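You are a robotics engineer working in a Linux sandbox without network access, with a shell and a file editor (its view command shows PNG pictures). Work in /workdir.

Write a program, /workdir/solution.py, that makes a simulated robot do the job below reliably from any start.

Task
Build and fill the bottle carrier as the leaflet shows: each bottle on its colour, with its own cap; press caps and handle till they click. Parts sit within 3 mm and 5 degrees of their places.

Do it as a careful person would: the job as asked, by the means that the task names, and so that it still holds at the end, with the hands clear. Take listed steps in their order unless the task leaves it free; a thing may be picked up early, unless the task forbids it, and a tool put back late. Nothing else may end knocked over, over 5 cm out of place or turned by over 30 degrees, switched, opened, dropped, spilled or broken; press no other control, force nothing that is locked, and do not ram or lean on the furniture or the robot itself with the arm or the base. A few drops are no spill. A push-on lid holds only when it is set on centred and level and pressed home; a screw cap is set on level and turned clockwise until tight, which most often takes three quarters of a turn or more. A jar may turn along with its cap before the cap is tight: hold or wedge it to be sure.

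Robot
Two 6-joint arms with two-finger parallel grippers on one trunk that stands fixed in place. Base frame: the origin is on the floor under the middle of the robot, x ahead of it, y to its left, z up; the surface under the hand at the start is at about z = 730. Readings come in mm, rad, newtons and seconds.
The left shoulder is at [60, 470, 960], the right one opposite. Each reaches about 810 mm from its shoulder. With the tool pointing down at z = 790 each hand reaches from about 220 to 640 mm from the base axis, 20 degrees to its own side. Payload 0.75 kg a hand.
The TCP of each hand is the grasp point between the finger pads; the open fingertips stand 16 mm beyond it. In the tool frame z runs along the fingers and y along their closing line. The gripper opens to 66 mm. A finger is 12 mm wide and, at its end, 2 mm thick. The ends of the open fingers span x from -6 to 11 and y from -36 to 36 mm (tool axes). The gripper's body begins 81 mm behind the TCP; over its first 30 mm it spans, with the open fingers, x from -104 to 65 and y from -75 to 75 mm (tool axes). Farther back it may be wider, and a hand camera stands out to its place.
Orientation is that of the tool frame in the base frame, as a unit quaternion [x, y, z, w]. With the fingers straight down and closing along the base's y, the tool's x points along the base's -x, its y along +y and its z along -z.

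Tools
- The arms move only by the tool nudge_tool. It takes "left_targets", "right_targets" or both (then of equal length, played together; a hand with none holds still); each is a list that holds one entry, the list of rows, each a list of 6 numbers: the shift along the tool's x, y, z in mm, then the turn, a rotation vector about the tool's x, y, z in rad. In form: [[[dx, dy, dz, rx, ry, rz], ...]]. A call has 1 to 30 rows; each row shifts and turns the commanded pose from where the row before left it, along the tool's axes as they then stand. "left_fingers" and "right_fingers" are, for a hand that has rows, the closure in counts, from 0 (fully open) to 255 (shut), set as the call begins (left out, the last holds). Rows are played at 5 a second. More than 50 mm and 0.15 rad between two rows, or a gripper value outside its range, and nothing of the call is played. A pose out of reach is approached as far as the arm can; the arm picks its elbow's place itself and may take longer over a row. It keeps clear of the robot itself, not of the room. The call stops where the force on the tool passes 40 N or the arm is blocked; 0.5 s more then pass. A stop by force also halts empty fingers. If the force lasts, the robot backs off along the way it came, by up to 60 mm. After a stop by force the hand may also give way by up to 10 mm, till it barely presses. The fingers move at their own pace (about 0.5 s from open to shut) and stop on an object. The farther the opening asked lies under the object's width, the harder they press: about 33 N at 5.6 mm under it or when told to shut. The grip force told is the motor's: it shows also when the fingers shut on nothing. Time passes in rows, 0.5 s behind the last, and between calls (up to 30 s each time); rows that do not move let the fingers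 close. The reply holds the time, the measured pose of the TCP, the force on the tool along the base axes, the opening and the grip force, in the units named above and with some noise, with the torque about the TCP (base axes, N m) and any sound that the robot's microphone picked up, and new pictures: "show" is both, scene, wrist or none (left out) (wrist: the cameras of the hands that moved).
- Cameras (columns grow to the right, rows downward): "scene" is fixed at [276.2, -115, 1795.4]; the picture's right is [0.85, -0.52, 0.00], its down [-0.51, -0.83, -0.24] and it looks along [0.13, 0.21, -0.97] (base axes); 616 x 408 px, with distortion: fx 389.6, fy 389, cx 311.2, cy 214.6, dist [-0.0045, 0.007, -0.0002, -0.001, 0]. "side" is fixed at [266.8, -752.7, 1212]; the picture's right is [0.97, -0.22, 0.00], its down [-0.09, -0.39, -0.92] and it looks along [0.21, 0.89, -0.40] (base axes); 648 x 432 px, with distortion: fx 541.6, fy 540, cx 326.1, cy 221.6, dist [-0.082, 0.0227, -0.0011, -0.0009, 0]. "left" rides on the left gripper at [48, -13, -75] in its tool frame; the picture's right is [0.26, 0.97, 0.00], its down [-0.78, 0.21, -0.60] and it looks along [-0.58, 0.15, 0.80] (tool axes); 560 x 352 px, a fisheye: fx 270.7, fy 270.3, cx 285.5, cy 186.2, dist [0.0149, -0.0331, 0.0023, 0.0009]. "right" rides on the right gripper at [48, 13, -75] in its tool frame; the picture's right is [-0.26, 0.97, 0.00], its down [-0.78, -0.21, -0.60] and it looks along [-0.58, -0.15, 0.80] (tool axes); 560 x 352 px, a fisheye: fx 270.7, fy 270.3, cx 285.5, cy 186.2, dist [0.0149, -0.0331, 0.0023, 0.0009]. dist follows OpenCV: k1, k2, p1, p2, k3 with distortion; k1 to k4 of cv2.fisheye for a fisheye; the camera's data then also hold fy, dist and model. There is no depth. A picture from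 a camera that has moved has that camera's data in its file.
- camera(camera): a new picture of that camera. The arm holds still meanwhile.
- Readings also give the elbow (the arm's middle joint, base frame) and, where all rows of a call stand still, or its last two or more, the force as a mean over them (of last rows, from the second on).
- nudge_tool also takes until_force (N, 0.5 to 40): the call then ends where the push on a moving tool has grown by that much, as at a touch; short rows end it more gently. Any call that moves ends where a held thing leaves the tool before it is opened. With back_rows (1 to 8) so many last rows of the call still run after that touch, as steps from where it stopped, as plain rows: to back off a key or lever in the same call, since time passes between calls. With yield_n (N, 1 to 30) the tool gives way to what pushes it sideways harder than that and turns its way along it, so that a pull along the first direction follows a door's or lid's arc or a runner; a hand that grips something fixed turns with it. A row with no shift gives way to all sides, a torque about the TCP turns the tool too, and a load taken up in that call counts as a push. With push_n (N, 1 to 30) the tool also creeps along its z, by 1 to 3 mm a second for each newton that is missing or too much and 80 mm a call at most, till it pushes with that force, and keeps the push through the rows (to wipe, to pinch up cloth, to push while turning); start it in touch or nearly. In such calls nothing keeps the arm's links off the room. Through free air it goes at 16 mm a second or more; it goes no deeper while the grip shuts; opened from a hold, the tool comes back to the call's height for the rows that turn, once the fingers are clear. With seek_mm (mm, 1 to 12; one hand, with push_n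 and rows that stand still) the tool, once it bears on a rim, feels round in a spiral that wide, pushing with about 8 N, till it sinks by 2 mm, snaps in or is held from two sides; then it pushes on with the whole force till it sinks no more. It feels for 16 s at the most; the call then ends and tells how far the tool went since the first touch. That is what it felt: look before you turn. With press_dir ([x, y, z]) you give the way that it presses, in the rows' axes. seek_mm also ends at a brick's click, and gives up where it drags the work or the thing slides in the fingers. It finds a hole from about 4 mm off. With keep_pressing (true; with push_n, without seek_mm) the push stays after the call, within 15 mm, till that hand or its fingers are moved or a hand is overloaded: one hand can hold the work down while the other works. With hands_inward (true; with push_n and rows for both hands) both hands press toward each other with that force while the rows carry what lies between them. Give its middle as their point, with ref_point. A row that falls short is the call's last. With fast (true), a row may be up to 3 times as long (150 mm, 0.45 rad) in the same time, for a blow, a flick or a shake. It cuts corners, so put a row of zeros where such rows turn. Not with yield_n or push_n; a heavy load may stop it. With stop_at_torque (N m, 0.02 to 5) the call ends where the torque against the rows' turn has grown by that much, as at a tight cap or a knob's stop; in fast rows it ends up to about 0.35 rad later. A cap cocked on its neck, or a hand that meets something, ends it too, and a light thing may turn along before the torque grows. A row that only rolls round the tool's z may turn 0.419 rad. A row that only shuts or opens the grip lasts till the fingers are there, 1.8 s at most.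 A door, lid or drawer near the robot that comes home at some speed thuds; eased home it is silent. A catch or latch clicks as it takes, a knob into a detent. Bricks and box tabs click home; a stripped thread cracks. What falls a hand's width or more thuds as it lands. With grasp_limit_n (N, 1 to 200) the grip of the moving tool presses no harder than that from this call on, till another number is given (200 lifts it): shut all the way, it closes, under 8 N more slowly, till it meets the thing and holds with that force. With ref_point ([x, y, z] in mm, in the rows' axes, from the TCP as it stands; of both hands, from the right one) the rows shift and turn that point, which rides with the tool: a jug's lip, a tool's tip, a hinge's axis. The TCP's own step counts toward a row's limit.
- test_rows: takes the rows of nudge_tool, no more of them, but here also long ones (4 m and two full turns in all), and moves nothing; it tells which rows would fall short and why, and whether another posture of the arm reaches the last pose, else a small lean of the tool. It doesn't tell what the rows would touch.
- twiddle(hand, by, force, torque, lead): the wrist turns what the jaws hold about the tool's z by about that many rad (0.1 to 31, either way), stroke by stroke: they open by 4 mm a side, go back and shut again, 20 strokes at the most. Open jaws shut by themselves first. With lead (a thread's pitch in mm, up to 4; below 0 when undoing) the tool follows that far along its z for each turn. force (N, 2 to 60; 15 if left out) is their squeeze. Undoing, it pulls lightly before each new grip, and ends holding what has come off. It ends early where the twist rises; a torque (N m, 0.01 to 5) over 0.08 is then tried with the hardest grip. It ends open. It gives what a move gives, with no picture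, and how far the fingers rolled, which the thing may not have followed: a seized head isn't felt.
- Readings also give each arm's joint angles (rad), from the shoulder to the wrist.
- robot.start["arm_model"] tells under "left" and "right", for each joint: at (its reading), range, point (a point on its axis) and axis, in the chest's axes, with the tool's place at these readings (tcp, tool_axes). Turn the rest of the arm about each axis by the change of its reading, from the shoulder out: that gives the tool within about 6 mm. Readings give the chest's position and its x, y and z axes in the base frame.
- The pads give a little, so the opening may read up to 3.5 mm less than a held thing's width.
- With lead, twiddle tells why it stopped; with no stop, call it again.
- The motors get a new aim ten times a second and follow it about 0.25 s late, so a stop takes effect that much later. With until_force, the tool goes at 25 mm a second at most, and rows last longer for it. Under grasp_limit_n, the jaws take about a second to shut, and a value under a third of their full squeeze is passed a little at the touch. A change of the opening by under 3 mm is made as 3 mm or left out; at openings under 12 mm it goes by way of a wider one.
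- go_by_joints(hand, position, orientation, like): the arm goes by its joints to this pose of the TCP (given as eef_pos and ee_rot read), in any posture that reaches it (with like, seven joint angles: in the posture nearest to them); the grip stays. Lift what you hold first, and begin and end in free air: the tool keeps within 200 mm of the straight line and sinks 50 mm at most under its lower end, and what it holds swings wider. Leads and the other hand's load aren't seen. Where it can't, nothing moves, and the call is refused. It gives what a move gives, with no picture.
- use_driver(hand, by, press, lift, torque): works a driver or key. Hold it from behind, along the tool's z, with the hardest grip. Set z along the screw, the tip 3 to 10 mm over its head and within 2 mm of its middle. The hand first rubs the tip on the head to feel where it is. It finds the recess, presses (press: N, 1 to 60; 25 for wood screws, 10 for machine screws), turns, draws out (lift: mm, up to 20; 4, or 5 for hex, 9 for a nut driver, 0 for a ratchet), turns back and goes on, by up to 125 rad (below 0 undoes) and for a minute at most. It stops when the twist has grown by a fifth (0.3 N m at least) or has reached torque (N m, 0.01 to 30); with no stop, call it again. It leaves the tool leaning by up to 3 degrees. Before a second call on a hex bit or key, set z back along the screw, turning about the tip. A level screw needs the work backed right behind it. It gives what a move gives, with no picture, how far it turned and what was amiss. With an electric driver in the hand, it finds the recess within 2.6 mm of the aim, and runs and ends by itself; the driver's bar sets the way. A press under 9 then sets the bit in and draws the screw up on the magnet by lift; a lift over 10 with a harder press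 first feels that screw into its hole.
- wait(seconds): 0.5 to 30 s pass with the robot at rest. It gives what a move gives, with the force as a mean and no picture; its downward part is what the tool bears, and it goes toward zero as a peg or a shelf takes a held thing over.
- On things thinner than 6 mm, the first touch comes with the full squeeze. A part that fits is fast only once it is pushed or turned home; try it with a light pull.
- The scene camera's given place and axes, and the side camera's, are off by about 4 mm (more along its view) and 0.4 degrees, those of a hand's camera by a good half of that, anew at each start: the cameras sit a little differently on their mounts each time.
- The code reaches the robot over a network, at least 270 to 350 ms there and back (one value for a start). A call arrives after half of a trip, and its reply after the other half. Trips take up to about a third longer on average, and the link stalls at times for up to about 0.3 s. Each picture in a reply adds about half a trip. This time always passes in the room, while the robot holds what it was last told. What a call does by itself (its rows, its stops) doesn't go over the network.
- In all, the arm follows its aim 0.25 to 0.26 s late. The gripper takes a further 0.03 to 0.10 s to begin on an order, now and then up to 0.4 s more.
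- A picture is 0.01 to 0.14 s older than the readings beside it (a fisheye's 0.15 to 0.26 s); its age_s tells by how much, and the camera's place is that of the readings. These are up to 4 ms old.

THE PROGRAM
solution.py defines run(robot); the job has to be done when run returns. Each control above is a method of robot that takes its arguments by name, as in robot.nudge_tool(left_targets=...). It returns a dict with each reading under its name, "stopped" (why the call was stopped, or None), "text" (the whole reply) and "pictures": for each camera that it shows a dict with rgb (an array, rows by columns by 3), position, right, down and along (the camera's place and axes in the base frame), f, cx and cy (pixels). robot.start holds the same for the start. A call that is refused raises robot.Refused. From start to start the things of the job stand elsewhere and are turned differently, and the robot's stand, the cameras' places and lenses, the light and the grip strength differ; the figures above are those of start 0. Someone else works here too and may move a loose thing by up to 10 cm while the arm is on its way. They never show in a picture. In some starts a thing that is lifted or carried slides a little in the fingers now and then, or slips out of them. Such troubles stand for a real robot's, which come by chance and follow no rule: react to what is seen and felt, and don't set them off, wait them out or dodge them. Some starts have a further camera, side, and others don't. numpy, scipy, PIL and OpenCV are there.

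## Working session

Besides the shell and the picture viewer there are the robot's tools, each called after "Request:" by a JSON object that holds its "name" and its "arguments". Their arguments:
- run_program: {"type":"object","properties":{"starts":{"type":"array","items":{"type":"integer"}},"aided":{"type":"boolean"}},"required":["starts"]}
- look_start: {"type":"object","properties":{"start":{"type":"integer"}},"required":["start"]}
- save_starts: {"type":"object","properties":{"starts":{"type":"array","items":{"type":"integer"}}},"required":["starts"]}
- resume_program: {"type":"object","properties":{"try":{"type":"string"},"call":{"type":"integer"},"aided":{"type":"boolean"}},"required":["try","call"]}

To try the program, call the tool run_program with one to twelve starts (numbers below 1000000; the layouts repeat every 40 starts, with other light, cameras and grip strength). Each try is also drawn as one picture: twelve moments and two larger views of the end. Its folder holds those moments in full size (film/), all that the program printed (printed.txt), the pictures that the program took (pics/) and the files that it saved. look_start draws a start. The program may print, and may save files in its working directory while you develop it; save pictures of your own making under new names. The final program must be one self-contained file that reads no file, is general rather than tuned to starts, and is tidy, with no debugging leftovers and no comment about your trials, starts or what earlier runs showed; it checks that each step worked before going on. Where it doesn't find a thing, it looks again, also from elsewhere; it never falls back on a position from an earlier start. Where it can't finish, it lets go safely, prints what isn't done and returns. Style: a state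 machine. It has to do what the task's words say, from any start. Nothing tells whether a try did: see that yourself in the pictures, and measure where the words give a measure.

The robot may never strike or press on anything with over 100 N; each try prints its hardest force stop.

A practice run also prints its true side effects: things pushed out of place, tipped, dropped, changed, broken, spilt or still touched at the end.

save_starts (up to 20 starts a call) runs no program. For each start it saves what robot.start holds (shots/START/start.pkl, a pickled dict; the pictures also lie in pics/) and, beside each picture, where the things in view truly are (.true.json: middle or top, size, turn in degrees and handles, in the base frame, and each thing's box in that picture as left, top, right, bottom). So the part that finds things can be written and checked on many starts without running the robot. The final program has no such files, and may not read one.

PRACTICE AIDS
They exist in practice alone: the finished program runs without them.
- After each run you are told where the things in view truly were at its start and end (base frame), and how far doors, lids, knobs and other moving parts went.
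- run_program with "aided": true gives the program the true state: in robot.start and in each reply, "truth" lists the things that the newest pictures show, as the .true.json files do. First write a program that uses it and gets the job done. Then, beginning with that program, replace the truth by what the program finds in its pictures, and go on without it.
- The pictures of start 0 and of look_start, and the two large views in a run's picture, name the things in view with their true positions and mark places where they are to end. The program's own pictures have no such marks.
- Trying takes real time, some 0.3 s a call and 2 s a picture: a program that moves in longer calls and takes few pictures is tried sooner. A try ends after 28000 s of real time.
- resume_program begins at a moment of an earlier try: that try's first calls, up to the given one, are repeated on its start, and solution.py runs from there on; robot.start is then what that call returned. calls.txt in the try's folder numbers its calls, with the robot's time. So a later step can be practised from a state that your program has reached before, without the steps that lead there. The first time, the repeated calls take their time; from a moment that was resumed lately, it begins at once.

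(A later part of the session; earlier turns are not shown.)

```bash
cd /workdir; cat src/d_arm.py src/e_parts.py
```

```text
# ---------------------------------------------------------------------------------------------------- arms

UPPER_ARM, FOREARM, HAND = np.array([59.5, 0, 300.0]), 300.0, 199.8


class Linkage(Body):
    """The joints of one arm, in the frame of its shoulder. The belief holds the offsets of their readings."""

    DOUBT = np.radians([1, 0.5, 0.5, 3, 2.5, 3.5])

    def __init__(self, belief, shoulder):
        mounting = Body(belief, "shoulder", local=shift(*shoulder), doubt=spread(4, 2, 0.2))
        super().__init__(belief, "linkage", None, mounting, np.zeros(6), self.DOUBT)
        self.angles, self.latest = np.zeros(6), (None, None)

    def chain(self, angles):
        """The frames of the six joints and the tool."""
        offsets = (0, 0, 0), (0, 0, 0), UPPER_ARM, (0, 0, FOREARM), (0, 0, 0), (0, 0, 0)
        frames = [np.eye(4)]
        for offset, axis, angle in zip(offsets, "zyyzyz", np.degrees(angles)):
            frames.append(frames[-1] @ shift(*offset) @ turn(axis, angle))
        return np.array(frames[1:] + [frames[-1] @ shift(z=HAND)])

    def solve(self, pose):
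        """The joint angles for a pose of the tool. The elbow is stretched out where the pose is too far."""
        wrist = apply(pose, (0, 0, -HAND))
        upper, crook = norm(UPPER_ARM), np.arctan2(UPPER_ARM[0], UPPER_ARM[2])
        cosine = (wrist @ wrist - upper ** 2 - FOREARM ** 2) / (2 * upper * FOREARM)
        bend, waist = np.arccos(min(cosine, 1)), np.arctan2(wrist[1], wrist[0])
        lift = (np.arctan2(norm(wrist[:2]), wrist[2]) - crook
                - np.arctan2(FOREARM * np.sin(bend), upper + FOREARM * np.cos(bend)))
        rest = turn("y", -np.degrees(lift + bend + crook)) @ turn("z", -np.degrees(waist)) @ pose
        return np.array([waist, lift, bend + crook, np.arctan2(rest[1, 2], rest[0, 2]),
                         np.arccos(np.clip(rest[2, 2], -1, 1)), np.arctan2(rest[2, 1], -rest[2, 0])])

    def frames(self):
        """The true frames of the joints and the tool, in the base frame."""
        angles = tuple(self.angles + self.local)
        if angles != self.latest[0]:
            self.latest = angles, self.chain(angles)
        return self.parent.pose() @ self.latest[1]

    def axes(self):
        """The small motion in the base frame for a turn of each joint."""
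        return np.array([adjoint(frame)[:, k] for frame, k in zip(self.frames(), (5, 4, 4, 5, 4, 5))]).T

    def pose(self):
        return self.frames()[-1]

    def motions(self):
        out = self.parent.motions()
        out[:, self.span] = self.axes()
        return out

    def corrected(self, step):
        return self.local + step

    def doubt_more(self):
        self.belief.cov[self.span, self.span] += np.diag(np.square(0.06 * self.DOUBT))


class Forearm(Body):
    def __init__(self, belief, linkage):
        shape = Shape()
        shape.box((-36, -36, -FOREARM - 30), (36, 36, 25))
        super().__init__(belief, "forearm", shape, linkage, np.eye(4))

    def pose(self):
        return self.parent.frames()[3]


def camera_pose(picture):
    pose = shift(*picture["position"])
    pose[:3, :3] = Rotation.from_matrix(np.c_[picture["right"], picture["down"], picture["along"]]).as_matrix()
    return pose


class Setback(Exception):
    """A step did not go as planned."""


class Arm:
    """One arm with its hand and camera. All its poses are true ones, as far as the belief knows."""

    PLAY = spread(0.4, 0.4, 0.1, 0.1)
    STIFFNESS = np.array([170e3, 320e3, 300e3, 35e3, 115e3, 35e3])
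    JITTER = np.radians([0.05, 0.06, 0.08, 0.15, 0.15, 0.2])
    LEARNING = np.array([0.4, 0.4, 0.2, 0.2, 0.2, 0.2])
    OPEN = 66.0

    def __init__(self, robot, belief, name):
        self.robot, self.belief, self.name = robot, belief, name
        self.side = 1 if name == "left" else -1
        self.shoulder = np.array([60.0, 470.0 * self.side, 960.0])
        self.linkage = Linkage(belief, self.shoulder)
        self.hand = Body(belief, name + " hand", None, self.linkage, np.eye(4), self.PLAY)
        self.forearm = Forearm(belief, self.linkage)
        self.limbs = self.hand, self.forearm
        self.mount = inv(shift(*self.shoulder) @ self.reading(robot.start)) @ camera_pose(robot.start["pictures"][name])
        self.camera = Body(belief, name, None, self.hand, self.mount, spread(1.4, 2.8, 0.3, 0.3))
        self.eye = View(robot.start["pictures"][name], self.camera)
        self.lags = np.radians([[0.13, 0.37, 0.85, 0.2, 0.2, 0.17], [-0.13, 0.03, 0.0, -0.17, -0.2, -0.17]])
        self.rising = np.ones(6, int)
        self.command = self.reading(robot.start)
        self.opening = self.fellow = self.aim = None
        self.clicks = 0
        self.trim = np.zeros(6)
        self.passed = self.linkage.angles = self.linkage.solve(self.command)
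        self.read(robot.start)

    def reading(self, reply):
        pose = shift(*(reply[self.name + "_eef_pos"] - self.shoulder))
        pose[:3, :3] = Rotation.from_quat(reply[self.name + "_ee_rot"]).as_matrix()
        return pose

    def follow(self, reading):
        """Takes in a new reading of the tool. What the offsets leave unexplained changes as the arm moves."""
        before = self.linkage.pose()
        self.linkage.angles = self.linkage.solve(reading)
        distance, angle = gap(before, self.linkage.pose())
        kept = np.exp(-distance / 150 - angle / 25)
        self.hand.local = screw(kept * unscrew(self.hand.local))
        self.belief.cov[self.hand.span] *= kept
        self.belief.cov[:, self.hand.span] *= kept
        self.hand.loosen(self.PLAY * np.sqrt(1 - kept ** 2))

    def read(self, reply):
        self.follow(self.reading(reply))
        self.width = reply[self.name + "_grip_width"]
        self.hand.shape = gripper_shape(round(self.width * 2) / 2)

    def call(self, control, **arguments):
        """Uses a control of the robot. The resting arm creeps, so both take in the reply."""
        reply = getattr(self.robot, control)(**arguments)
        self.read(reply)
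        self.fellow.read(reply)
        self.clicks += any(sound in reply["text"].lower() for sound in ("snap", "click"))
        return reply

    def pose(self):
        return self.hand.pose()

    def pads(self):
        """The tool's axes at the place where the fingers pinch."""
        return self.pose() @ shift(2.5, 0, 14)

    def view(self):
        picture = self.robot.camera(camera=self.name)["pictures"][self.name]
        self.follow(shift(*-self.shoulder) @ camera_pose(picture) @ inv(self.mount))
        return View(picture, self.camera)

    def joints(self, pose):
        """The readings at which the hand is truly at the pose."""
        return self.linkage.solve(inv(self.linkage.parent.pose()) @ pose @ inv(self.hand.local)) - self.linkage.local

    @contextmanager
    def imagine(self, pose):
        """Lets the belief have the hand at the pose for a while."""
        angles, self.linkage.angles = self.linkage.angles, self.joints(pose)
        try:
            yield
        finally:
            self.linkage.angles = angles

    def room(self, poses, width=None, skip=()):
        """The clearance of the forearm, the hand and what it carries at each of the poses."""
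        movers = [(self.hand.shape if width is None else gripper_shape(width), np.eye(4))]
        movers += [(body.shape, inv(self.pose()) @ body.pose()) for body in self.belief.solids(skip)
                   if body.rides(self.hand)]
        skip = [*skip, *self.limbs, *(body for body in self.belief.bodies if body.rides(self.hand))]
        forearms = [self.linkage.parent.pose() @ self.linkage.chain(self.joints(pose) + self.linkage.local)[3]
                    for pose in poses]
        return np.minimum(self.belief.clearance(movers, poses, skip),
                          self.belief.clearance([(self.forearm.shape, np.eye(4))], forearms, skip))

    def facing(self, target, yaw, elevation, distance):
        """The pose in which the camera looks at the target, past the tips of the fingers."""
        tool = pointing((0, 0, 0), yaw, 71 - elevation)
        sight = apply(turn("z", yaw) @ turn("y", elevation), (distance, 0, 0))
        return shift(*(target - sight - apply(tool, self.camera.local[:3, 3]))) @ tool

    def strain(self, pose):
        """How awkward the pose is for the arm: about 0 to 1, and infinite where it is out of reach."""
        waist, lift, elbow, twist, wrist, roll = np.degrees(self.joints(pose))
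        if abs(waist) > 80 or not (34 < elbow < 160 and lift < 68 and abs(twist) < 120 and 18 < wrist < 120 and abs(roll) < 165):
            return np.inf
        return (max(0, 68 - elbow) / 32) ** 2 + (twist / 120) ** 2 + (roll / 180) ** 2 + (max(0, 40 - wrist) / 30) ** 2

    def raised(self, pose, height):
        """The pose lifted to a height, and drawn in as far as the arm needs for that."""
        pose = shift(z=max(0, height - pose[2, 3])) @ pose
        while norm(reach := apply(pose, (0, 0, -HAND)) - self.shoulder) > 590 and norm(reach[:2]) > 100:
            pose = shift(*(-5 * unit(reach[:2]))) @ pose
        return pose

    def tool(self, angles):
        """Where the hand truly is at these readings."""
        return self.linkage.parent.pose() @ self.linkage.chain(angles + self.linkage.local)[-1] @ self.hand.local

    def sweep(self, a, b):
        """Poses from a to b with all joints turning evenly."""
        first, last = self.joints(a), self.joints(b)
        count = int(max(abs(last - first) @ [650, 550, 400, 150, 220, 0] / 42, np.degrees(abs(last - first).max()) / 7,
                        gap(a, b)[1] / 7)) + 1
        return [self.tool(angles) for angles in np.linspace(first, last, count + 1)[1:]]

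    def path(self, poses, step=35.0):
        """Poses to pass in even steps, with a gentle start and end."""
        way = [poses[0]] + [pose for a, b in pairwise(poses) for pose in between(a, b, step)]
        for _ in range(2):
            for index in (-1, 1):
                a, b = (way[-1], way[-2]) if index < 0 else way[:2]
                if max(gap(a, b) / np.array([8, 2])) > 1:
                    way.insert(index, a @ screw(0.35 * unscrew(inv(a) @ b)))
        return way[1:]

    def lag(self, angles):
        """How far each joint comes to rest from its aim, after falling and after rising. The shoulder's lag grows
        with the weight that it bears."""
        elbow = apply(turn("y", np.degrees(angles[1])), UPPER_ARM)[0]
        moment = 0.02 * elbow + 0.0114 * FOREARM * np.sin(angles[1] + angles[2])
        return self.lags + moment * np.radians([[0, 0.22, 0, 0, 0, 0], [0, 0.03, 0, 0, 0, 0]])

    def anchor(self):
        """Sets the commanded pose afresh, to where it keeps the arm as it stands."""
        angles = self.linkage.angles - self.lag(self.linkage.angles).mean(0)
        self.command = self.linkage.chain(angles)[-1]
        like = np.insert(angles * [-self.side, 1, 1, -self.side, 1, -self.side], 2, 0)
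        orientation = Rotation.from_matrix(self.command[:3, :3]).as_quat()
        position = self.command[:3, 3] + self.shoulder
        try:
            self.call("go_by_joints", hand=self.name, position=position.tolist(), orientation=orientation.tolist(),
                      like=like.tolist())
        except self.robot.Refused:
            self.command = self.linkage.chain(self.linkage.angles)[-1]

    def play(self, rows, **options):
        for first in range(0, len(rows), 30):
            reply = self.call("nudge_tool", **{self.name + "_targets": [rows[first:first + 30]]}, **options)
            if reply["stopped"]:
                self.anchor()
                raise Setback(f"the {self.name} arm was stopped: {reply['stopped']}")
            if "out of reach" in reply["text"]:
                self.anchor()
                if np.any(rows):
                    raise Setback(f"the {self.name} arm fell short")

    def drive(self, *poses, step=8.0, push=0.0):
        """Goes on from the last aim through the poses. Each joint is led by the lag that friction gives it in the
        way that it turns, and by what it yields to the force with which the fingertips are to push down."""
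        force = np.array([0, 0, -push])
        wrench = np.r_[force, np.cross(apply(self.pose(), (0, 0, 17)), force)]
        lead = self.trim + self.linkage.axes().T @ wrench / self.STIFFNESS
        rows = []
        for pose in self.path([self.aim, *poses], step):
            angles = self.joints(pose)
            turning = abs(angles - self.passed) > self.JITTER
            self.rising = np.where(turning, angles > self.passed, self.rising)
            self.passed = np.where(turning, angles, self.passed)
            command = self.linkage.chain(angles - self.lag(angles)[self.rising, range(6)] + lead)[-1]
            distance, angle = gap(self.command, command)
            for left in range(int(max(distance / 48, angle / 8.3)) + 1, 0, -1):
                row = unscrew(inv(self.command) @ command) / left
                rows.append(row.tolist())
                self.command = self.command @ screw(row)
        self.aim = poses[-1]
        self.play(rows)

    def move(self, *poses, step=35.0, free=True):
        """Goes from where the hand is through the poses. In free air the lags are learnt."""
        self.aim, self.passed, self.trim = self.pose(), self.linkage.angles, np.zeros(6)
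        turned = abs(self.joints(poses[-1]) - self.linkage.angles) > 0.015
        self.drive(*poses, step=step)
        if free:
            surprise = self.linkage.angles - self.joints(self.aim)
            if abs(surprise).max() > 0.04:
                self.anchor()
                raise Setback(f"the {self.name} arm did not get where it was sent")
            self.lags[self.rising, range(6)] += turned * np.clip(surprise, -0.008, 0.008) * self.LEARNING

    def miss(self, point=(0, 0, 17)):
        return apply(self.pose(), point) - apply(self.aim, point)

    def steer(self, point):
        """Trims the next moves so that a point of the hand gets over its place. A slight turn about the wrist does
        that with the least backlash."""
        wrist = apply(self.aim, (0, 0, -HAND))
        lever, step = apply(self.aim, point) - wrist, -0.9 * self.miss(point)
        step[2] = -step[:2] @ lever[:2] / lever[2]
        swing = shift(*wrist) @ screw([0, 0, 0, *np.cross(lever, step) / (lever @ lever)]) @ shift(*-wrist)
        self.trim = self.trim + self.joints(swing @ self.aim) - self.joints(self.aim)

    def refine(self, tolerance, point=(0, 0, 17), sink=True):
        """Corrects till a point of the hand is that nearly over or under its place."""
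        for attempt in range(6):
            *aside, above = self.miss(point)
            high = sink and above > 2
            if norm(aside) < tolerance + 0.1 * attempt and not high:
                return
            self.steer(point)
            if high:
                self.trim = self.trim + self.joints(shift(z=-0.7 * above) @ self.aim) - self.joints(self.aim)
            self.drive(self.aim)
        if sink and norm(self.miss(point)) > 5:
            raise Setback(f"something is in the way of the {self.name} hand")

    def settle(self, pose, tolerance, point=(0, 0, 17)):
        self.move(pose)
        self.refine(tolerance, point)

    def unload(self):
        """Takes back the push, without lifting the hand."""
        self.aim = shift(z=self.miss()[2]) @ self.aim
        self.passed = self.joints(self.aim)
        self.drive(self.aim)

    def travel(self, goal, skip=()):
        """Takes the hand to the goal, over whatever is in between."""
        start = self.pose()
        ends = self.room([start, goal], skip=skip)
        if ends[1] < 0:
            raise Setback(f"the {self.name} arm has no room where it is to go")
        needed = 18 if gap(start, goal)[0] > 70 else min(18, *ends - 2)
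        if self.room(crossing := self.sweep(start, goal), skip=skip).min() >= needed:
            return self.move(*crossing, step=45)
        for height in max(start[2, 3], goal[2, 3]) + np.arange(0, 260, 20):
            up, over = self.raised(start, height), self.raised(goal, height)
            if self.room(crossing := self.sweep(up, over), skip=skip).min() >= needed:
                if self.room(between(over, goal, 20), skip=skip).min() > min(ends[1] - 3, 10):
                    return self.move(up, *crossing, goal, step=45)
        raise Setback(f"the {self.name} arm has no free way")

    def back_off(self, height):
        self.move(self.raised(self.pose(), self.pose()[2, 3] + height))

    def park(self):
        home = pointing((300, 330 * self.side, 1000), -30 * self.side)
        if gap(self.pose(), home)[0] > 20:
            self.travel(home)

    def watch(self, target, yaw, elevation, distance):
        """Points the camera at the target, from as near to this side as the arm has room."""
        for extra, swing in product((0, 40, 80), (0, -15, 15, -30, 30, -50, 50)):
            pose = self.facing(target, yaw + swing, elevation, distance + extra)
            if self.strain(pose) < 2 and self.room([pose])[0] > 30:
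                self.fingers(self.OPEN)
                self.travel(pose)
                return True
        return False

    def fingers(self, width, force=200):
        if width == self.opening:
            return
        self.opening = width
        closure = int(np.clip((self.OPEN - width) / 0.259, 0, 255))
        self.play([[0.0] * 6] * 2, **{self.name + "_fingers": closure, "grasp_limit_n": force})


# ---------------------------------------------------------------------------------------------------- parts

class Part(Body):
    """A thing to be put in. Its seat is a pose on its home, and the other poses here are relative to the seat."""

    turns = (0,)
    grip_force = 200
    clicks = False
    pushes, rest = (0, 4, 8), 1.0
    lift, entry = 40.0, 80.0
    ranges = (190, 250, 310)
    slack = (2.0, 2.0, 2.0)
    shake = spread(1.5, 1.5, 2, 1)
    slide = np.array([1.5, 0.5, 1.5, *np.radians([1.5, 3, 1])])

    def __init__(self, belief, name, shape, home, seat):
        super().__init__(belief, name, shape)
        self.home, self.seat = home, seat
        self.arm = self.hold = self.goal = None
        self.done = self.clicked = False
        self.attempts = self.presses = 0

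    def ajar(self):
        return min(self.opening, self.width + 12)

    def fits(self, width):
        """Whether fingers that stopped at this width have the part between them."""
        return max(self.width / 2, self.width - 5) < width < self.width + 3

    def place(self):
        return self.home.pose() @ self.goal

    def error(self):
        """The part's pose relative to its seat, in the nearest of the turns that look alike."""
        error = inv(self.home.pose() @ self.seat) @ self.pose()
        return error @ turn("z", min(self.turns, key=lambda angle: abs(wrap(heading(error[:3, 0]) + angle))))

    def seated(self):
        error = self.error()
        return bool((abs(error[:3, 3]) < self.slack).all() and gap(error, np.eye(4))[1] < 4)

    def entered(self):
        """Whether the part is so far in that a push would bring it home."""
        error = self.error()
        return norm(error[:2, 3]) < 3.5 and error[2, 3] < self.rim - 3 and gap(error, np.eye(4))[1] < 8


class Board(Part):
    """A divider or the plate. One lower corner goes in first and draws the carrier into line for the other."""

    turns = (0, 180)
    opening, pressing_width = 28.0, 0.0

    def __init__(self, belief, name, shape, home, seat, rim, holds):
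        super().__init__(belief, name, shape, home, seat)
        self.rim, self.holds = rim - seat[2, 3], holds
        self.half, self.width, self.top = shape.skin.max(0) * [1, 2, 1]

    def leaning(self, offset, height, drop):
        """The board with its leading corner at this height, shifted that way and so much below the other."""
        lean = turn("y", np.degrees(np.arcsin(drop / 2 / self.half)))
        return shift(self.half + offset, 0, height) @ lean @ shift(-self.half)

    def looks(self):
        return [self.leaning(-2, self.top + 12, 7), self.leaning(-2, self.rim + 9, 7)]

    def way_in(self):
        rim = self.rim
        return [self.leaning(*step) for step in ((-2, rim + 3, 7), (-2, rim - 4, 7), (2, rim - 4, 7),
                                                 (1.6, rim - 6, 3), (1.4, rim - 9, 0), (1, rim - 16, 0),
                                                 (0.6, rim / 3, 0), (0.6, 0.5, 0))]


class Plate(Board):
    """The plate finds its slot by sliding down the wall."""

    turns = (0,)

    def looks(self):
        return [shift(y=-4) @ self.leaning(-2, WALL_TOP + 12, 7), shift(y=-2.5) @ self.leaning(-2, self.rim + 9, 7)]

    def way_in(self):
        return [shift(y=1.5) @ pose for pose in super().way_in()]


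class Round(Part):
    turns = tuple(range(0, 360, 15))

    def error(self):
        error = inv(self.home.pose() @ self.seat) @ self.pose()
        return error @ turn("z", -heading(error[:3, 0]))


class Bottle(Round):
    opening, width = 62.0, 50.0
    lift, entry = 110.0, 80.0
    pushes, rim = (0, 3), 3.0
    shake = spread(1)
    holds = [fingertips((0, 0, height), 0, tilt) for height in (59, 67) for tilt in (0, 8, 14, 18, 22, 26, 30)]

    def __init__(self, belief, colour, carrier):
        super().__init__(belief, colour + " bottle", bottle_shape(colour), carrier, shift(*DOTS[colour], FLOOR))

    def seated(self):
        error = self.error()
        return norm(error[:2, 3]) < (2.5 if self.done else min(2.5, 1.6 + 0.2 * self.attempts)) and self.standing()

    def standing(self):
        error = self.error()
        return norm(error[:2, 3]) < 9 and abs(error[2, 3]) < 3 and slant(error) < 4

    def entered(self):
        return False

    def looks(self):
        return [shift(z=75), shift(z=25)]

    def way_in(self):
        return [shift(z=z) for z in (7, 3, 0)]


class Cap(Round):
    opening, width, pressing_width = 52.0, 2 * CAP_RADIUS, 16.0
    clicks = True
    top, entry, rim, rest = CAP_TOP, 45.0, 11.0, 2.7
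    shake = spread(1.2, 1.2, 0.6)
    slide = np.array([1.5, 0.5, 1.5, *np.radians([0.4, 0.7, 0.4])])
    holds = [fingertips((0, 0, 3.5 + tilt / 10), 0, tilt) for tilt in (0, 6, 12, 18, 24, 30)]

    def __init__(self, belief, colour, bottle):
        super().__init__(belief, colour + " cap", cap_shape(colour), bottle, shift(z=96.5))

    def looks(self):
        return [shift(*(-28 * self.hold[:2, 0]), 45), shift(z=22)]

    def way_in(self):
        return [shift(z=z) for z in (15, 11, 7, 4, 2, 0.5)]


class Handle(Part):
    turns = (0, 180)
    opening, width, pressing_width = 50.0, 18.8, 40.0
    clicks = True
    lift, entry, rim, rest = 45.0, 60.0, 26.0, 2.0
    top = HANDLE_HEIGHT + 9
    shake = spread(1.5, 1.5, 1.5, 1)
    holds = [shift(z=HANDLE_HEIGHT) @ turn("x", side * tilt) @ pointing((0, 0, 3), 0)
             for tilt in (0, 12, 20, 26, 32, 38) for side in (-1, 1)]

    def __init__(self, belief, carrier):
        super().__init__(belief, "handle", handle_shape(), carrier, shift(z=24.3))

    def looks(self):
        return [shift(z=56), shift(z=38)]

    def way_in(self):
        return [shift(z=z) for z in (32, 27, 23, 18, 12, 6, 1)]
```

```bash
cd /workdir; cat src/f_job.py
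```

```text
# ---------------------------------------------------------------------------------------------------- the job

WORK_PLACE = np.array([305.0, 24.0])
STIR = spread(2.0, 0.0, 0.0, 1.0)


def grid(x, y, step, heights, yaws=(0,)):
    """Upright poses all over a patch of the table."""
    cells = np.array(list(product(np.arange(*x, step), np.arange(*y, step), heights)))
    poses = np.repeat([turn("z", yaw) for yaw in yaws], len(cells), 0)
    poses[:, :3, 3] = np.tile(cells, (len(yaws), 1))
    return poses


class Job:
    """The state machine. Each state is a method that returns the name of the next."""

    def __init__(self, robot):
        self.robot = robot
        self.belief = belief = Belief()
        self.left, self.right = self.arms = [Arm(robot, belief, name) for name in ("left", "right")]
        self.left.fellow, self.right.fellow = self.right, self.left
        self.room = Body(belief, "room", room_shape(), local=np.eye(4))
        self.carrier = carrier = Body(belief, "carrier", carrier_shape())
        self.kit = Body(belief, "blue tray", kit_shape())
        self.tray = Body(belief, "white tray", tray_shape((-128, 128), (-116.5, 116.5)))
        end_on = [fingertips((x, 0, 38), 180, tilt) for x, tilt in ((62, 48), (66, 52), (68, 58), (10, 0), (10, 15))]
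        off_middle = [fingertips((22, 0, 38), yaw, tilt) for tilt in (0, 10, 20, 30) for yaw in (180, 0)]
        on_top = [fingertips((0, 0, 44), yaw, tilt) for tilt in (0, 10, 20, 30) for yaw in (180, 0)]
        self.boards = [Board(belief, "long divider", board_shape(186, 5, 60, (-32, 32), (53, 31)), carrier,
                             shift(z=FLOOR), WALL_TOP, end_on)]
        self.boards += [Board(belief, "short divider", board_shape(126, 5, 60, (0,), (5, 29)), carrier,
                              shift(x, 0, FLOOR) @ turn("z", 90), WALL_TOP, off_middle) for x in (-32, 32)]
        self.boards += [Plate(belief, "name plate", board_shape(50, 4, 58), carrier, shift(0, -74.5, 12), 37.0, on_top)]
        self.bottles = [Bottle(belief, colour, carrier) for colour in COLOURS]
        self.caps = [Cap(belief, colour, bottle) for colour, bottle in zip(COLOURS, self.bottles)]
        self.handle = Handle(belief, carrier)
        self.steps = [self.boards[:1], self.boards[1:3], self.boards[3:], self.bottles, self.caps, [self.handle]]
        self.parts = [part for step in self.steps for part in step]
        self.part = None
        self.draws = self.setbacks = self.inspections = 0
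        self.state = "wake"

    def run(self):
        while self.state:
            self.step()

    def step(self):
        try:
            self.state = getattr(self, self.state)()
        except (Setback, self.robot.Refused) as setback:
            print(f"{self.state}: {setback}")
            self.setbacks += 1
            self.state = None if self.state == "finish" else "recover" if self.setbacks < 16 else "finish"

    # ------------------------------------------------------------------------------------------ seeing

    def look(self, *arms, skip=()):
        """Takes pictures, and fits the nearest things in them to keep the arms calibrated."""
        views = [arm.view() for arm in arms]
        for view in views:
            eye = view.camera.pose()[:3, 3]
            near = [body for body in (self.carrier, *self.parts)
                    if body.known and body not in skip and self.belief.exposure(body, view) > 0.3]
            near.sort(key=lambda body: norm(apply(body.pose(), body.shape.skin) - eye, axis=1).min())
            for body in near[:4]:
                self.belief.observe(body, [view], 0.7)
        return views

    def track(self, body, views, doubt, axes=None, scales=(1, 3, 8)):
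        """Fits the body near its believed pose, allowing it more and more of a move. None if it is out of view."""
        before, best = self.belief.save(), (0.55, None)
        for number, scale in enumerate(scales):
            body.loosen(scale * doubt, axes)
            quality = self.belief.observe(body, views)
            if quality is not None and quality - 0.06 * number > best[0]:
                best = quality - 0.06 * number, self.belief.save()
            self.belief.restore(before)
            if quality is None or best[0] > 0.8:
                break
        self.belief.restore(best[1] or before)
        return True if best[1] else None if quality is None else False

    def floor_at(self, point):
        """The height of the tray's floor or the table under a point."""
        for tray in (self.kit, self.tray):
            if tray.known and tray.shape.distance(apply(inv(tray.pose()), [(*point[:2], TABLE + 2)]))[0] < 0:
                return TABLE + TRAY_FLOOR
        return TABLE

    def search(self, body, view, poses, least=0.75):
        """Looks for the body all over a picture."""
        before, best = self.belief.save(), (least, None)
        body.local = None
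        cleared = self.belief.save()
        for pose in self.belief.candidates(body, view, poses, 3):
            round_part = isinstance(body, Round)
            if round_part and self.tray.known:
                pose = upright(pose, self.floor_at(pose[:3, 3]))
            self.belief.discover(body, view, pose, spread(60, 0.3, 0.05, 0 if round_part else 20))
            quality = self.belief.observe(body, [view], least) or 0
            if quality > best[0] and self.belief.exposure(body, view) > (0.55 if body is not self.carrier else 0.4):
                if not round_part or self.belief.clearance([(body.shape, np.eye(4))], [body.pose()],
                                                           (body, self.tray, self.room))[0] > -4:
                    best = quality, self.belief.save()
            self.belief.restore(cleared)
        self.belief.restore(best[1] or before)
        return best[1] is not None

    def take_stock(self, view):
        """Refines what is known with this picture and looks in it for what is not, or is not where it was."""
        def missing(body):
            if not body.known:
                return True
            shown = self.belief.exposure(body, view)
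            return shown > 0.3 and not self.track(body, [view], STIR / 8, scales=(1, 12)) and shown > 0.55

        if missing(self.carrier):
            self.search(self.carrier, view, grid((220, 720), (-220, 300), 10, [TABLE], range(0, 360, 10)))
        if not self.kit.known and self.search(self.kit, view, grid((380, 720), (-460, -40), 10, [TABLE],
                                                                   range(-130, -45, 5)), 0.8):
            places = (0, 0), (-45, -55), (-45, -110), (78, -85), (0, 54.5)
            for part, place in zip((*self.boards, self.handle), places):
                doubt = spread(1, 0.3, 1, 0.7) + ([0, 0, 0, 0.03, -0.01, 0] if part is self.handle else np.zeros(6))
                part.reset(self.kit, shift(*place, TRAY_FLOOR), doubt)
        for part in (*self.boards, self.handle):
            missing(part)
        for bottle in sorted(self.bottles, key=lambda bottle: not bottle.known):
            if not bottle.done and missing(bottle):
                self.search(bottle, view, grid((220, 740), (60, 640), 6, [TABLE + TRAY_FLOOR]), 0.7)
        if not self.tray.known and all(bottle.known for bottle in self.bottles):
            places = np.array([bottle.pose()[:3, 3] for bottle in self.bottles])
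            self.tray.reset(None, shift(np.sort(places[:, 0])[-2] - 93, np.median(places[:, 1]), TABLE),
                            spread(9, 0, 0, 3))
            if self.belief.exposure(self.tray, view) < 0.4 or (self.belief.observe(self.tray, [view], 0.75) or 0) < 0.75:
                self.tray.local = None
        for cap in self.caps:
            if self.tray.known and not cap.done and missing(cap):
                self.search(cap, view, grid((200, 720), (0, 640), 4, [TABLE + 3]))

    def circle_carrier(self, arm, distance):
        """Lets the arm see the carrier in several postures, which settles the offsets of its joints."""
        arm.fellow.park()
        target = self.carrier.pose()[:3, 3] + [0, 0, 20]
        ahead = heading(target - arm.shoulder)
        for swing, elevation in ((0, 50), (55, 65), (-55, 65)):
            if arm.watch(target, ahead + swing, elevation, distance):
                view = arm.view()
                arm.linkage.doubt_more()
                self.belief.observe(arm.hand, [view])
                self.track(self.carrier, [view], STIR / 4, scales=(1, 10, 30))

    # ------------------------------------------------------------------------------------------ states

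    def wake(self):
        """Learns where each camera sits on its hand, from the fingers in its picture."""
        for arm in self.arms:
            arm.anchor()
            arm.move(arm.raised(arm.pose(), 1000))
            arm.park()
            arm.fingers(Arm.OPEN)
            self.belief.observe(arm.hand, [arm.view()])
        return "orient"

    def orient(self):
        """Finds the carrier and calibrates both arms on it."""
        stations = [(self.left, (500, 50), -35, 65, 380), (self.left, (560, 150), -20, 60, 330),
                    (self.right, (500, -30), 45, 65, 350), (self.right, (380, 50), 60, 70, 350)]
        for arm, target, yaw, elevation, distance in stations:
            if arm is self.right:
                self.left.park()
            if arm.watch(np.array([*target, TABLE + 20]), yaw, elevation, distance) and self.search(
                    self.carrier, arm.view(), grid((220, 720), (-220, 300), 10, [TABLE], range(0, 360, 10))):
                self.circle_carrier(arm, 300)
                self.circle_carrier(arm.fellow, 300)
                return "survey"
        raise Setback("the carrier is not to be found")

    def survey(self):
        """Finds both trays and all parts."""
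        kit = [(490, -240, 25, 78, 420), (500, -220, 0, 65, 350), (480, -320, 0, 75, 400), (520, -140, 30, 65, 380)]
        tray = [(540, 330, 0, 70, 400), (480, 270, -25, 70, 400), (380, 330, 0, 88, 400), (380, 200, -50, 80, 380),
                (420, 480, 20, 80, 350), (600, 330, -30, 55, 280), (280, 330, -60, 80, 350), (600, 240, 10, 55, 300)]
        for arm, stations, things in ((self.right, kit, [self.kit]), (self.left, tray, self.bottles + self.caps)):
            arm.fellow.park()
            for number, (x, y, yaw, elevation, distance) in enumerate(stations):
                if number < 2 or not all(thing.known for thing in things):
                    if arm.watch(np.array([x, y, TABLE + 20]), yaw, elevation, distance):
                        self.take_stock(arm.view())
        return "draw"

    def plan_drag(self):
        """Poses along which the carrier slides, clear of the other things, to where both arms reach it."""
        cells = np.stack(np.meshgrid(np.arange(100, 900, 4.0), np.arange(-400, 500, 4.0)), -1)
        points = np.c_[cells.reshape(-1, 2), np.full(cells.size // 2, TABLE + 10)]
        taken = np.zeros(len(points), bool)
        for body in self.belief.solids((self.carrier, *self.left.limbs, *self.right.limbs)):
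            taken |= body.shape.distance(apply(inv(body.pose()), points)) < 3
        free = (~taken).reshape(cells.shape[:2]).astype(np.uint8)
        room = 4 * (cv2.distanceTransform(free, cv2.DIST_L2, 5) - cv2.distanceTransform(1 - free, cv2.DIST_L2, 5))
        outline = np.array([complex(x, y) for x, y, _ in field((-102, 102), (-72, 72), 0, (9, 7))]
                           + [120, -120, -28 - 81j, 28 - 81j])
        pose = self.carrier.pose()
        start = np.array([*pose[:2, 3], heading(pose[:3, 0])])
        blend = np.array([np.interp(np.linspace(0, 3, 37), range(4), corner) for corner in np.eye(4)]).T
        best = np.inf, None
        for goal_yaw in start[2] + wrap(np.array([-90, 90]) - start[2]):
            mean = np.linspace(start, [*WORK_PLACE, goal_yaw], 4)
            width = np.array([(0, 0, 0), (50, 50, 30), (50, 50, 30), (12, 25, 2)], float)
            for _ in range(14):
                draws = mean + width * self.belief.random.standard_normal((400, 4, 3))
                paths = blend @ draws
                feet = paths[..., :1] + 1j * paths[..., 1:2] + np.exp(1j * np.radians(paths[..., 2:])) * outline
                gaps = sample(room, (np.stack([feet.real, feet.imag], -1).reshape(400, -1, 2) - cells[0, 0]) / 4)
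                crowding = np.maximum(0, 24 - gaps.reshape(feet.shape).min(2)) ** 2
                cost = (norm(np.diff(draws, axis=1) * [1, 1, 1.5], axis=2).sum(1) + 4 * crowding.mean(1)
                        + crowding.max(1) + 2 * crowding[:, -1] + 10 * np.maximum(0, 216 - feet[:, -1, -1].real) ** 2
                        + (((draws[:, -1] - [*WORK_PLACE, goal_yaw]) / [1.5, 2.5, 0.3]) ** 2).sum(1))
                elite = draws[np.argsort(cost)[:25]]
                mean, width = elite.mean(0), 0.7 * elite.std(0) + 0.4 * width
                if cost.min() < best[0]:
                    best = cost.min(), paths[cost.argmin()]
        return [shift(x, y, TABLE) @ turn("z", yaw) for x, y, yaw in best[1]]

    def draw(self):
        """Draws the carrier in by one of its walls, in as many goes as the arms need."""
        carrier, path = self.carrier, self.plan_drag()
        distance, angle = gap(carrier.pose(), path[-1])
        if distance < 18 and angle < 8:
            return "calibrate"
        self.draws += 1
        if self.draws > 6:
            raise Setback("the carrier cannot be drawn in")
        spots = [(x, y * (WALL_Y + WALL / 2), 0) for x in (-64, 64) for y in (-1, 1)]
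        spots += [(x * (WALL_X + WALL / 2), y, 90) for x in (-1, 1) for y in (-36, 36)]
        options = []
        for arm, (x, y, yaw), flip, tilt in product(self.arms, spots, (0, 180), (0, 15, 28, 40, 50)):
            hold = fingertips((x, y, WALL_TOP - 20), yaw + flip, tilt)
            if np.isfinite(arm.strain(path[0] @ hold) + arm.strain(shift(z=50) @ path[0] @ hold)):
                strains, rolls = [], [arm.joints(path[0] @ hold)[5]]
                for pose in path:
                    rolls.append(arm.joints(pose @ hold)[5])
                    if not np.isfinite(strain := arm.strain(pose @ hold)) or abs(rolls[-1] - rolls[-2]) > 1:
                        break
                    strains.append(strain)
                options.append((len(strains) - tilt / 25 - max(strains), len(strains), arm, hold))
        best = 0, 0, None, None
        for merit, count, arm, hold in sorted(options, key=lambda option: -option[0]):
            if merit > best[0]:
                poses = [pose @ hold for pose in path[:count]]
                tight = np.flatnonzero(arm.room(poses, 40, (carrier, *arm.fellow.limbs)) < 12)
                free = tight[0] if len(tight) else count
                if merit - count + free > best[0]:
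                    best = merit - count + free, free, arm, hold
        _, count, arm, hold = best
        if count < 3:
            raise Setback("no wall of the carrier is within reach")
        arm.fellow.park()
        arm.fingers(40)
        if not self.close_in(arm, carrier, hold, STIR):
            arm.back_off(60)
            self.find_carrier(arm)
            return "draw"
        if gap(carrier.pose(), path[0])[0] > 12:
            arm.back_off(60)
            return "draw"
        arm.fingers(0)
        if arm.width > WALL - 4:
            carrier.attach(arm.hand)
            for stretch in np.array_split(np.arange(1, count), -(-count // 13)):
                arm.move(*[shift(z=1) @ path[i] @ inv(carrier.local) for i in stretch], step=20, free=False)
            carrier.attach(None)
        carrier.reset(None, upright(carrier.pose(), TABLE), spread(5, 0.1, 0.05, 3))
        arm.fingers(30)
        arm.back_off(70)
        arm.fingers(Arm.OPEN)
        self.find_carrier(arm)
        return "draw"

    def find_carrier(self, first):
        for arm in (first, first.fellow):
            target = self.carrier.pose()[:3, 3]
            arm.fellow.park()
            if arm.watch(target, heading(target - arm.shoulder), 62, 260):
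                view = arm.view()
                if self.track(self.carrier, [view], STIR) or self.search(
                        self.carrier, view, grid((220, 720), (-220, 300), 10, [TABLE], range(0, 360, 10))):
                    return
        raise Setback("the carrier is not to be found")

    def calibrate(self):
        for arm in self.arms:
            self.circle_carrier(arm, 210)
        return "choose"

    def close_in(self, arm, body, hold, doubt):
        """Brings the open fingers round the body, looking on the way. False if it is not where it was."""
        for distance in (75, 22):
            grasp = body.pose() @ hold
            stop = shift(*(distance * unit(np.array([0, 0, 1.0]) - grasp[:3, 2]))) @ grasp
            if distance == 75:
                arm.travel(arm.raised(stop, 0))
            else:
                arm.move(stop)
            if not self.track(body, self.look(arm, skip=[body]), doubt) or gap(body.pose() @ hold, grasp)[0] > 15:
                return False
        arm.settle(body.pose() @ hold, 1.2)
        return True

    def plan_grasp(self, part):
        """Chooses the arm, the hold and the turn at the seat that leave the hand room and strain the arm least.
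        Returns that room."""
        def best(base, lift, width):
            poses = [base @ turn("z", angle) @ hold for angle in part.turns]
            strains = np.array([max(arm.strain(pose), arm.strain(shift(z=lift) @ pose)) for pose in poses])
            rooms = np.full(len(poses), -np.inf)
            within = np.flatnonzero(np.isfinite(strains))
            if len(within):
                rooms[within] = arm.room([poses[i] for i in within], width, (*part.load(), *arm.fellow.limbs))
            merits = np.minimum(rooms, 0.2 * np.minimum(rooms, 8) + 2.4) - 1.5 * strains
            choice = np.argmax(merits)
            return merits[choice], rooms[choice], turn("z", part.turns[choice])

        found = -np.inf, -np.inf
        for arm, (rank, hold) in product(self.arms, enumerate(part.holds)):
            here, room, spin = best(part.pose(), part.lift, part.ajar() if part.parent is part.home else part.opening)
            if here - 0.1 * rank > found[0]:
                there, space, respin = best(part.home.pose() @ part.seat, part.entry, part.ajar())
                if min(here, there) - 0.1 * rank > found[0]:
                    found = min(here, there) - 0.1 * rank, min(room, space)
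                    part.arm, part.hold, part.goal = arm, spin @ hold, part.seat @ respin @ inv(spin)
        return found[1]

    def choose(self):
        """Picks the next part, in the order of the leaflet."""
        waiting = next((step for step in ([part for part in step if not part.done] for step in self.steps) if step), [])
        if not waiting:
            return "inspect"
        if not all(part.known for part in waiting):
            self.part = next(part for part in waiting if not part.known)
            return "locate"
        if isinstance(waiting[0], Bottle):
            waiting.sort(key=lambda part: (not part.standing(), -norm(part.pose()[:3, 3] - self.left.shoulder)))
        rooms = {}
        for part in waiting:
            rooms[part] = self.plan_grasp(part)
            if rooms[part] > 2.5:
                break
        self.part = max(rooms, key=rooms.get)
        if rooms[self.part] < 0:
            raise Setback(f"no room to take the {self.part.name}")
        return "grasp"

    def take_post(self, part):
        """Sends the other arm to watch the part's seat from the side, clear of the arm that works there."""
        worker, watcher = part.arm, part.arm.fellow
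        stops = [self.tool_at(part, pose) for pose in (*part.looks(), np.eye(4))]
        target = apply(part.place() @ part.looks()[-1], part.shape.skin.mean(0))
        posts = [watcher.facing(target, *way) for way in product(range(-180, 180, 20), (22, 36, 50), part.ranges)]
        posts = [watcher.pose()] + [post for post in posts if watcher.strain(post) < 1.5]
        rooms = watcher.room(posts, Arm.OPEN)
        for stop in (shift(z=70) @ stops[0], *stops):
            with worker.imagine(stop):
                rooms = np.minimum(rooms, watcher.room(posts, Arm.OPEN))
        merits = np.full(len(posts), -np.inf)
        with worker.imagine(stops[-2]):
            for i in np.flatnonzero(rooms > 30):
                with watcher.imagine(posts[i]):
                    sights = [target - arm.camera.pose()[:3, 3] for arm in self.arms]
                    merits[i] = (2 * self.belief.exposure(part, watcher.eye) + norm(np.cross(*unit(np.array(sights))))
                                 + self.belief.exposure(part.home, watcher.eye) + 0.4 * (i == 0)
                                 - norm(target - watcher.camera.pose()[:3, 3]) / 250 - watcher.strain(posts[i]) / 4)
        if not np.isfinite(merits.max()):
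            watcher.park()
        elif merits.argmax():
            watcher.fingers(Arm.OPEN)
            watcher.travel(posts[merits.argmax()])

    def grasp(self):
        part, arm = self.part, self.part.arm
        part.attempts += 1
        if part.attempts > 6:
            return "finish"
        grasp = part.pose() @ part.hold
        with arm.imagine(grasp):
            crowded = arm.fellow.room([arm.fellow.pose()])[0] < 25
        if crowded or arm.side * arm.fellow.pose()[1, 3] > 0:
            arm.fellow.park()
        standing = isinstance(part, Bottle) and part.standing()
        if standing:
            self.take_post(part)
        arm.fingers(part.ajar() if part.parent is part.home else part.opening)
        if not self.close_in(arm, part, part.hold, STIR * ([1, 1, 1, 1, 1, 0] if isinstance(part, Round) else 1)):
            raise Setback(f"the {part.name} has moved")
        arm.fingers(0, part.grip_force)
        if not part.fits(arm.width):
            raise Setback(f"the fingers missed the {part.name}")
        part.attach(arm.hand)
        part.loosen(part.shake / 2, arm.pads())
        if standing:
            self.track(part, self.look(*self.arms, skip=[part]), spread(1))
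            arm.move(self.tool_at(part, np.eye(4)), free=False)
            return "centre"
        arm.move(shift(z=part.lift) @ arm.pose(), step=20)
        return "carry"

    def tool_at(self, part, pose):
        """The pose of the hand that has the part at this pose relative to its seat."""
        return part.place() @ pose @ inv(part.local)

    def carry(self):
        """Takes the part to just over its seat, finding with both cameras how it sits in the fingers."""
        part, arm = self.part, self.part.arm
        self.take_post(part)
        for number, pose in enumerate(part.looks()):
            if number == 0:
                arm.travel(arm.raised(self.tool_at(part, pose), 0))
            else:
                arm.move(self.tool_at(part, pose))
            views = self.look(*self.arms, skip=[part, part.home])
            self.track(part.home, views, STIR / 4 * [1, 1, 0, 0, 0, part.home is self.carrier])
            if not self.track(part, views, part.slide / (3 if number else 1), arm.pads()):
                raise Setback(f"the {part.name} is not seen in the fingers")
        return "insert"

    def insert(self):
        """Lowers the part in short steps, till it is down or bears on something."""
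        part, arm = self.part, self.part.arm
        first, *way = part.way_in()
        foot = part.local[:3, 3]
        arm.settle(self.tool_at(part, first), 0.7, foot)
        for pose in way:
            if part.error()[2, 3] > part.rim:
                arm.steer(foot)
            for push in part.pushes:
                arm.drive(self.tool_at(part, pose), push=push)
                if arm.miss()[2] < 2.2:
                    break
            if arm.miss()[2] >= 2.2 or part.error()[2, 3] < part.rest:
                break
        if isinstance(part, Bottle) and part.error()[2, 3] < 8:
            return "centre"
        if push:
            arm.unload()
        return "release"

    def centre(self):
        """Slides a bottle on the floor of its cell to the middle of its dot."""
        part, arm, push = self.part, self.part.arm, 0
        for attempt in range(9):
            *aside, height = part.error()[:3, 3]
            if norm(aside) < 0.6 + 0.1 * attempt and height < 0.8 + 0.1 * attempt:
                break
            push += 2.5 if height > 0.8 and push < 9 else 0
            arm.steer(part.local[:3, 3])
            arm.drive(self.tool_at(part, shift(z=-0.5)), push=push)
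        return "release"

    def review(self, part):
        """Looks with both cameras how the part and what bears it stand now."""
        homes = [self.carrier] + [part.home] * (part.home is not self.carrier)
        views = self.look(*self.arms, skip=[part, *homes])
        self.track(self.carrier, views, STIR / 2)
        for home in homes[1:]:
            self.track(home, views, spread(0.7))
        if not self.track(part, views, part.shake):
            raise Setback(f"the {part.name} is not where it was left")

    def release(self):
        part, arm = self.part, self.part.arm
        arm.fingers(part.ajar())
        part.attach(part.home)
        if isinstance(part, Bottle) and abs(part.error()[2, 3]) < 5:
            part.reset(part.home, upright(part.local, FLOOR), spread(0.3))
        arm.back_off(60)
        self.review(part)
        return "check"

    def press(self):
        """Presses on the middle of the part, harder and harder till it clicks."""
        part, arm = self.part, self.part.arm
        part.presses += 1
        arm.fingers(part.pressing_width)
        top = apply(part.pose(), (0, 0, part.top))
        yaws = range(-180, 180, 15) if isinstance(part, Round) else heading(part.pose()[:3, 1]) + np.array([0, 180])
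        options = [fingertips(top, yaw, tilt) for tilt in (0, 6, 12, 18) for yaw in yaws]
        aim = min(options, key=lambda pose: arm.strain(pose) + (180 - slant(pose)) / 10 + gap(pose, arm.pose())[1] / 200)
        arm.travel(shift(z=25) @ aim)
        arm.settle(shift(z=7) @ aim, 1)
        clicks = arm.clicks
        for push in range(0, 34, 4):
            arm.drive(shift(z=-1) @ aim, push=push)
            aim[2, 3] = min(aim[2, 3], arm.pose()[2, 3])
            if arm.clicks > clicks:
                part.clicked = True
                break
        arm.unload()
        arm.back_off(55)
        self.review(part)
        return "check"

    def check(self):
        part = self.part
        part.done = part.clicked if part.clicks else part.seated()
        if not part.done and part.entered() and part.presses < 2 * part.attempts:
            return "press"
        if isinstance(part, Cap):
            part.home.done = part.home.seated()
        return "choose"

    def inspect(self):
        """Looks at the filled carrier from both sides, and has what is off its place put right."""
        self.inspections += 1
        target = apply(self.carrier.pose(), (0, 0, 70))
        for arm in self.arms:
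            arm.fellow.park()
            if arm.watch(target, heading(target - arm.shoulder), 55, 250):
                view = arm.view()
                self.track(self.carrier, [view], STIR / 2)
                for bottle in self.bottles:
                    self.track(bottle, [view], spread(0.4), scales=(1,))
        for bottle in self.bottles:
            bottle.done = bottle.seated()
        return "finish" if self.inspections > 2 or all(part.done for part in self.parts) else "choose"

    def recover(self):
        """Gets the hands out of what went wrong, and goes on with the part if it is still in the fingers."""
        part = self.part
        if part and part.arm and part.parent is part.arm.hand:
            if part.fits(part.arm.width):
                part.arm.back_off(np.clip(part.lift - part.error()[2, 3], 0, part.lift))
                return "carry"
            part.attach(None)
        if self.carrier.parent:
            self.carrier.attach(None)
        for arm in self.arms:
            if arm.room([arm.pose()])[0] < 30:
                arm.fingers(min(Arm.OPEN, arm.width + 12))
                arm.back_off(70)
        return "locate" if part else "orient"

    def locate(self):
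        """Looks for a part that is not where it should be, first round that place and then everywhere."""
        part = self.part
        places = [part.pose()[:3, 3]] if part.known else []
        arms = (part.arm, part.arm.fellow) if part.arm else self.arms
        for arm, place in product(arms, places + [(500, 300), (350, 0), (500, -250), (350, 450)]):
            target = np.array([*place[:2], TABLE + 20])
            for swing, elevation in ((0, 75), (50, 60)):
                arm.fellow.park()
                if arm.watch(target, heading(target - arm.shoulder) + swing, elevation, 330):
                    view = arm.view()
                    self.take_stock(view)
                    if part.known and self.belief.exposure(part, view) > 0.4 and self.track(part, [view], STIR / 4, scales=(1,)):
                        return "choose"
        return "finish"

    def finish(self):
        for arm in self.arms:
            arm.park()
        for part in self.parts:
            if not part.done:
                print(f"not done: the {part.name}")


def run(robot):
    Job(robot).run()
```

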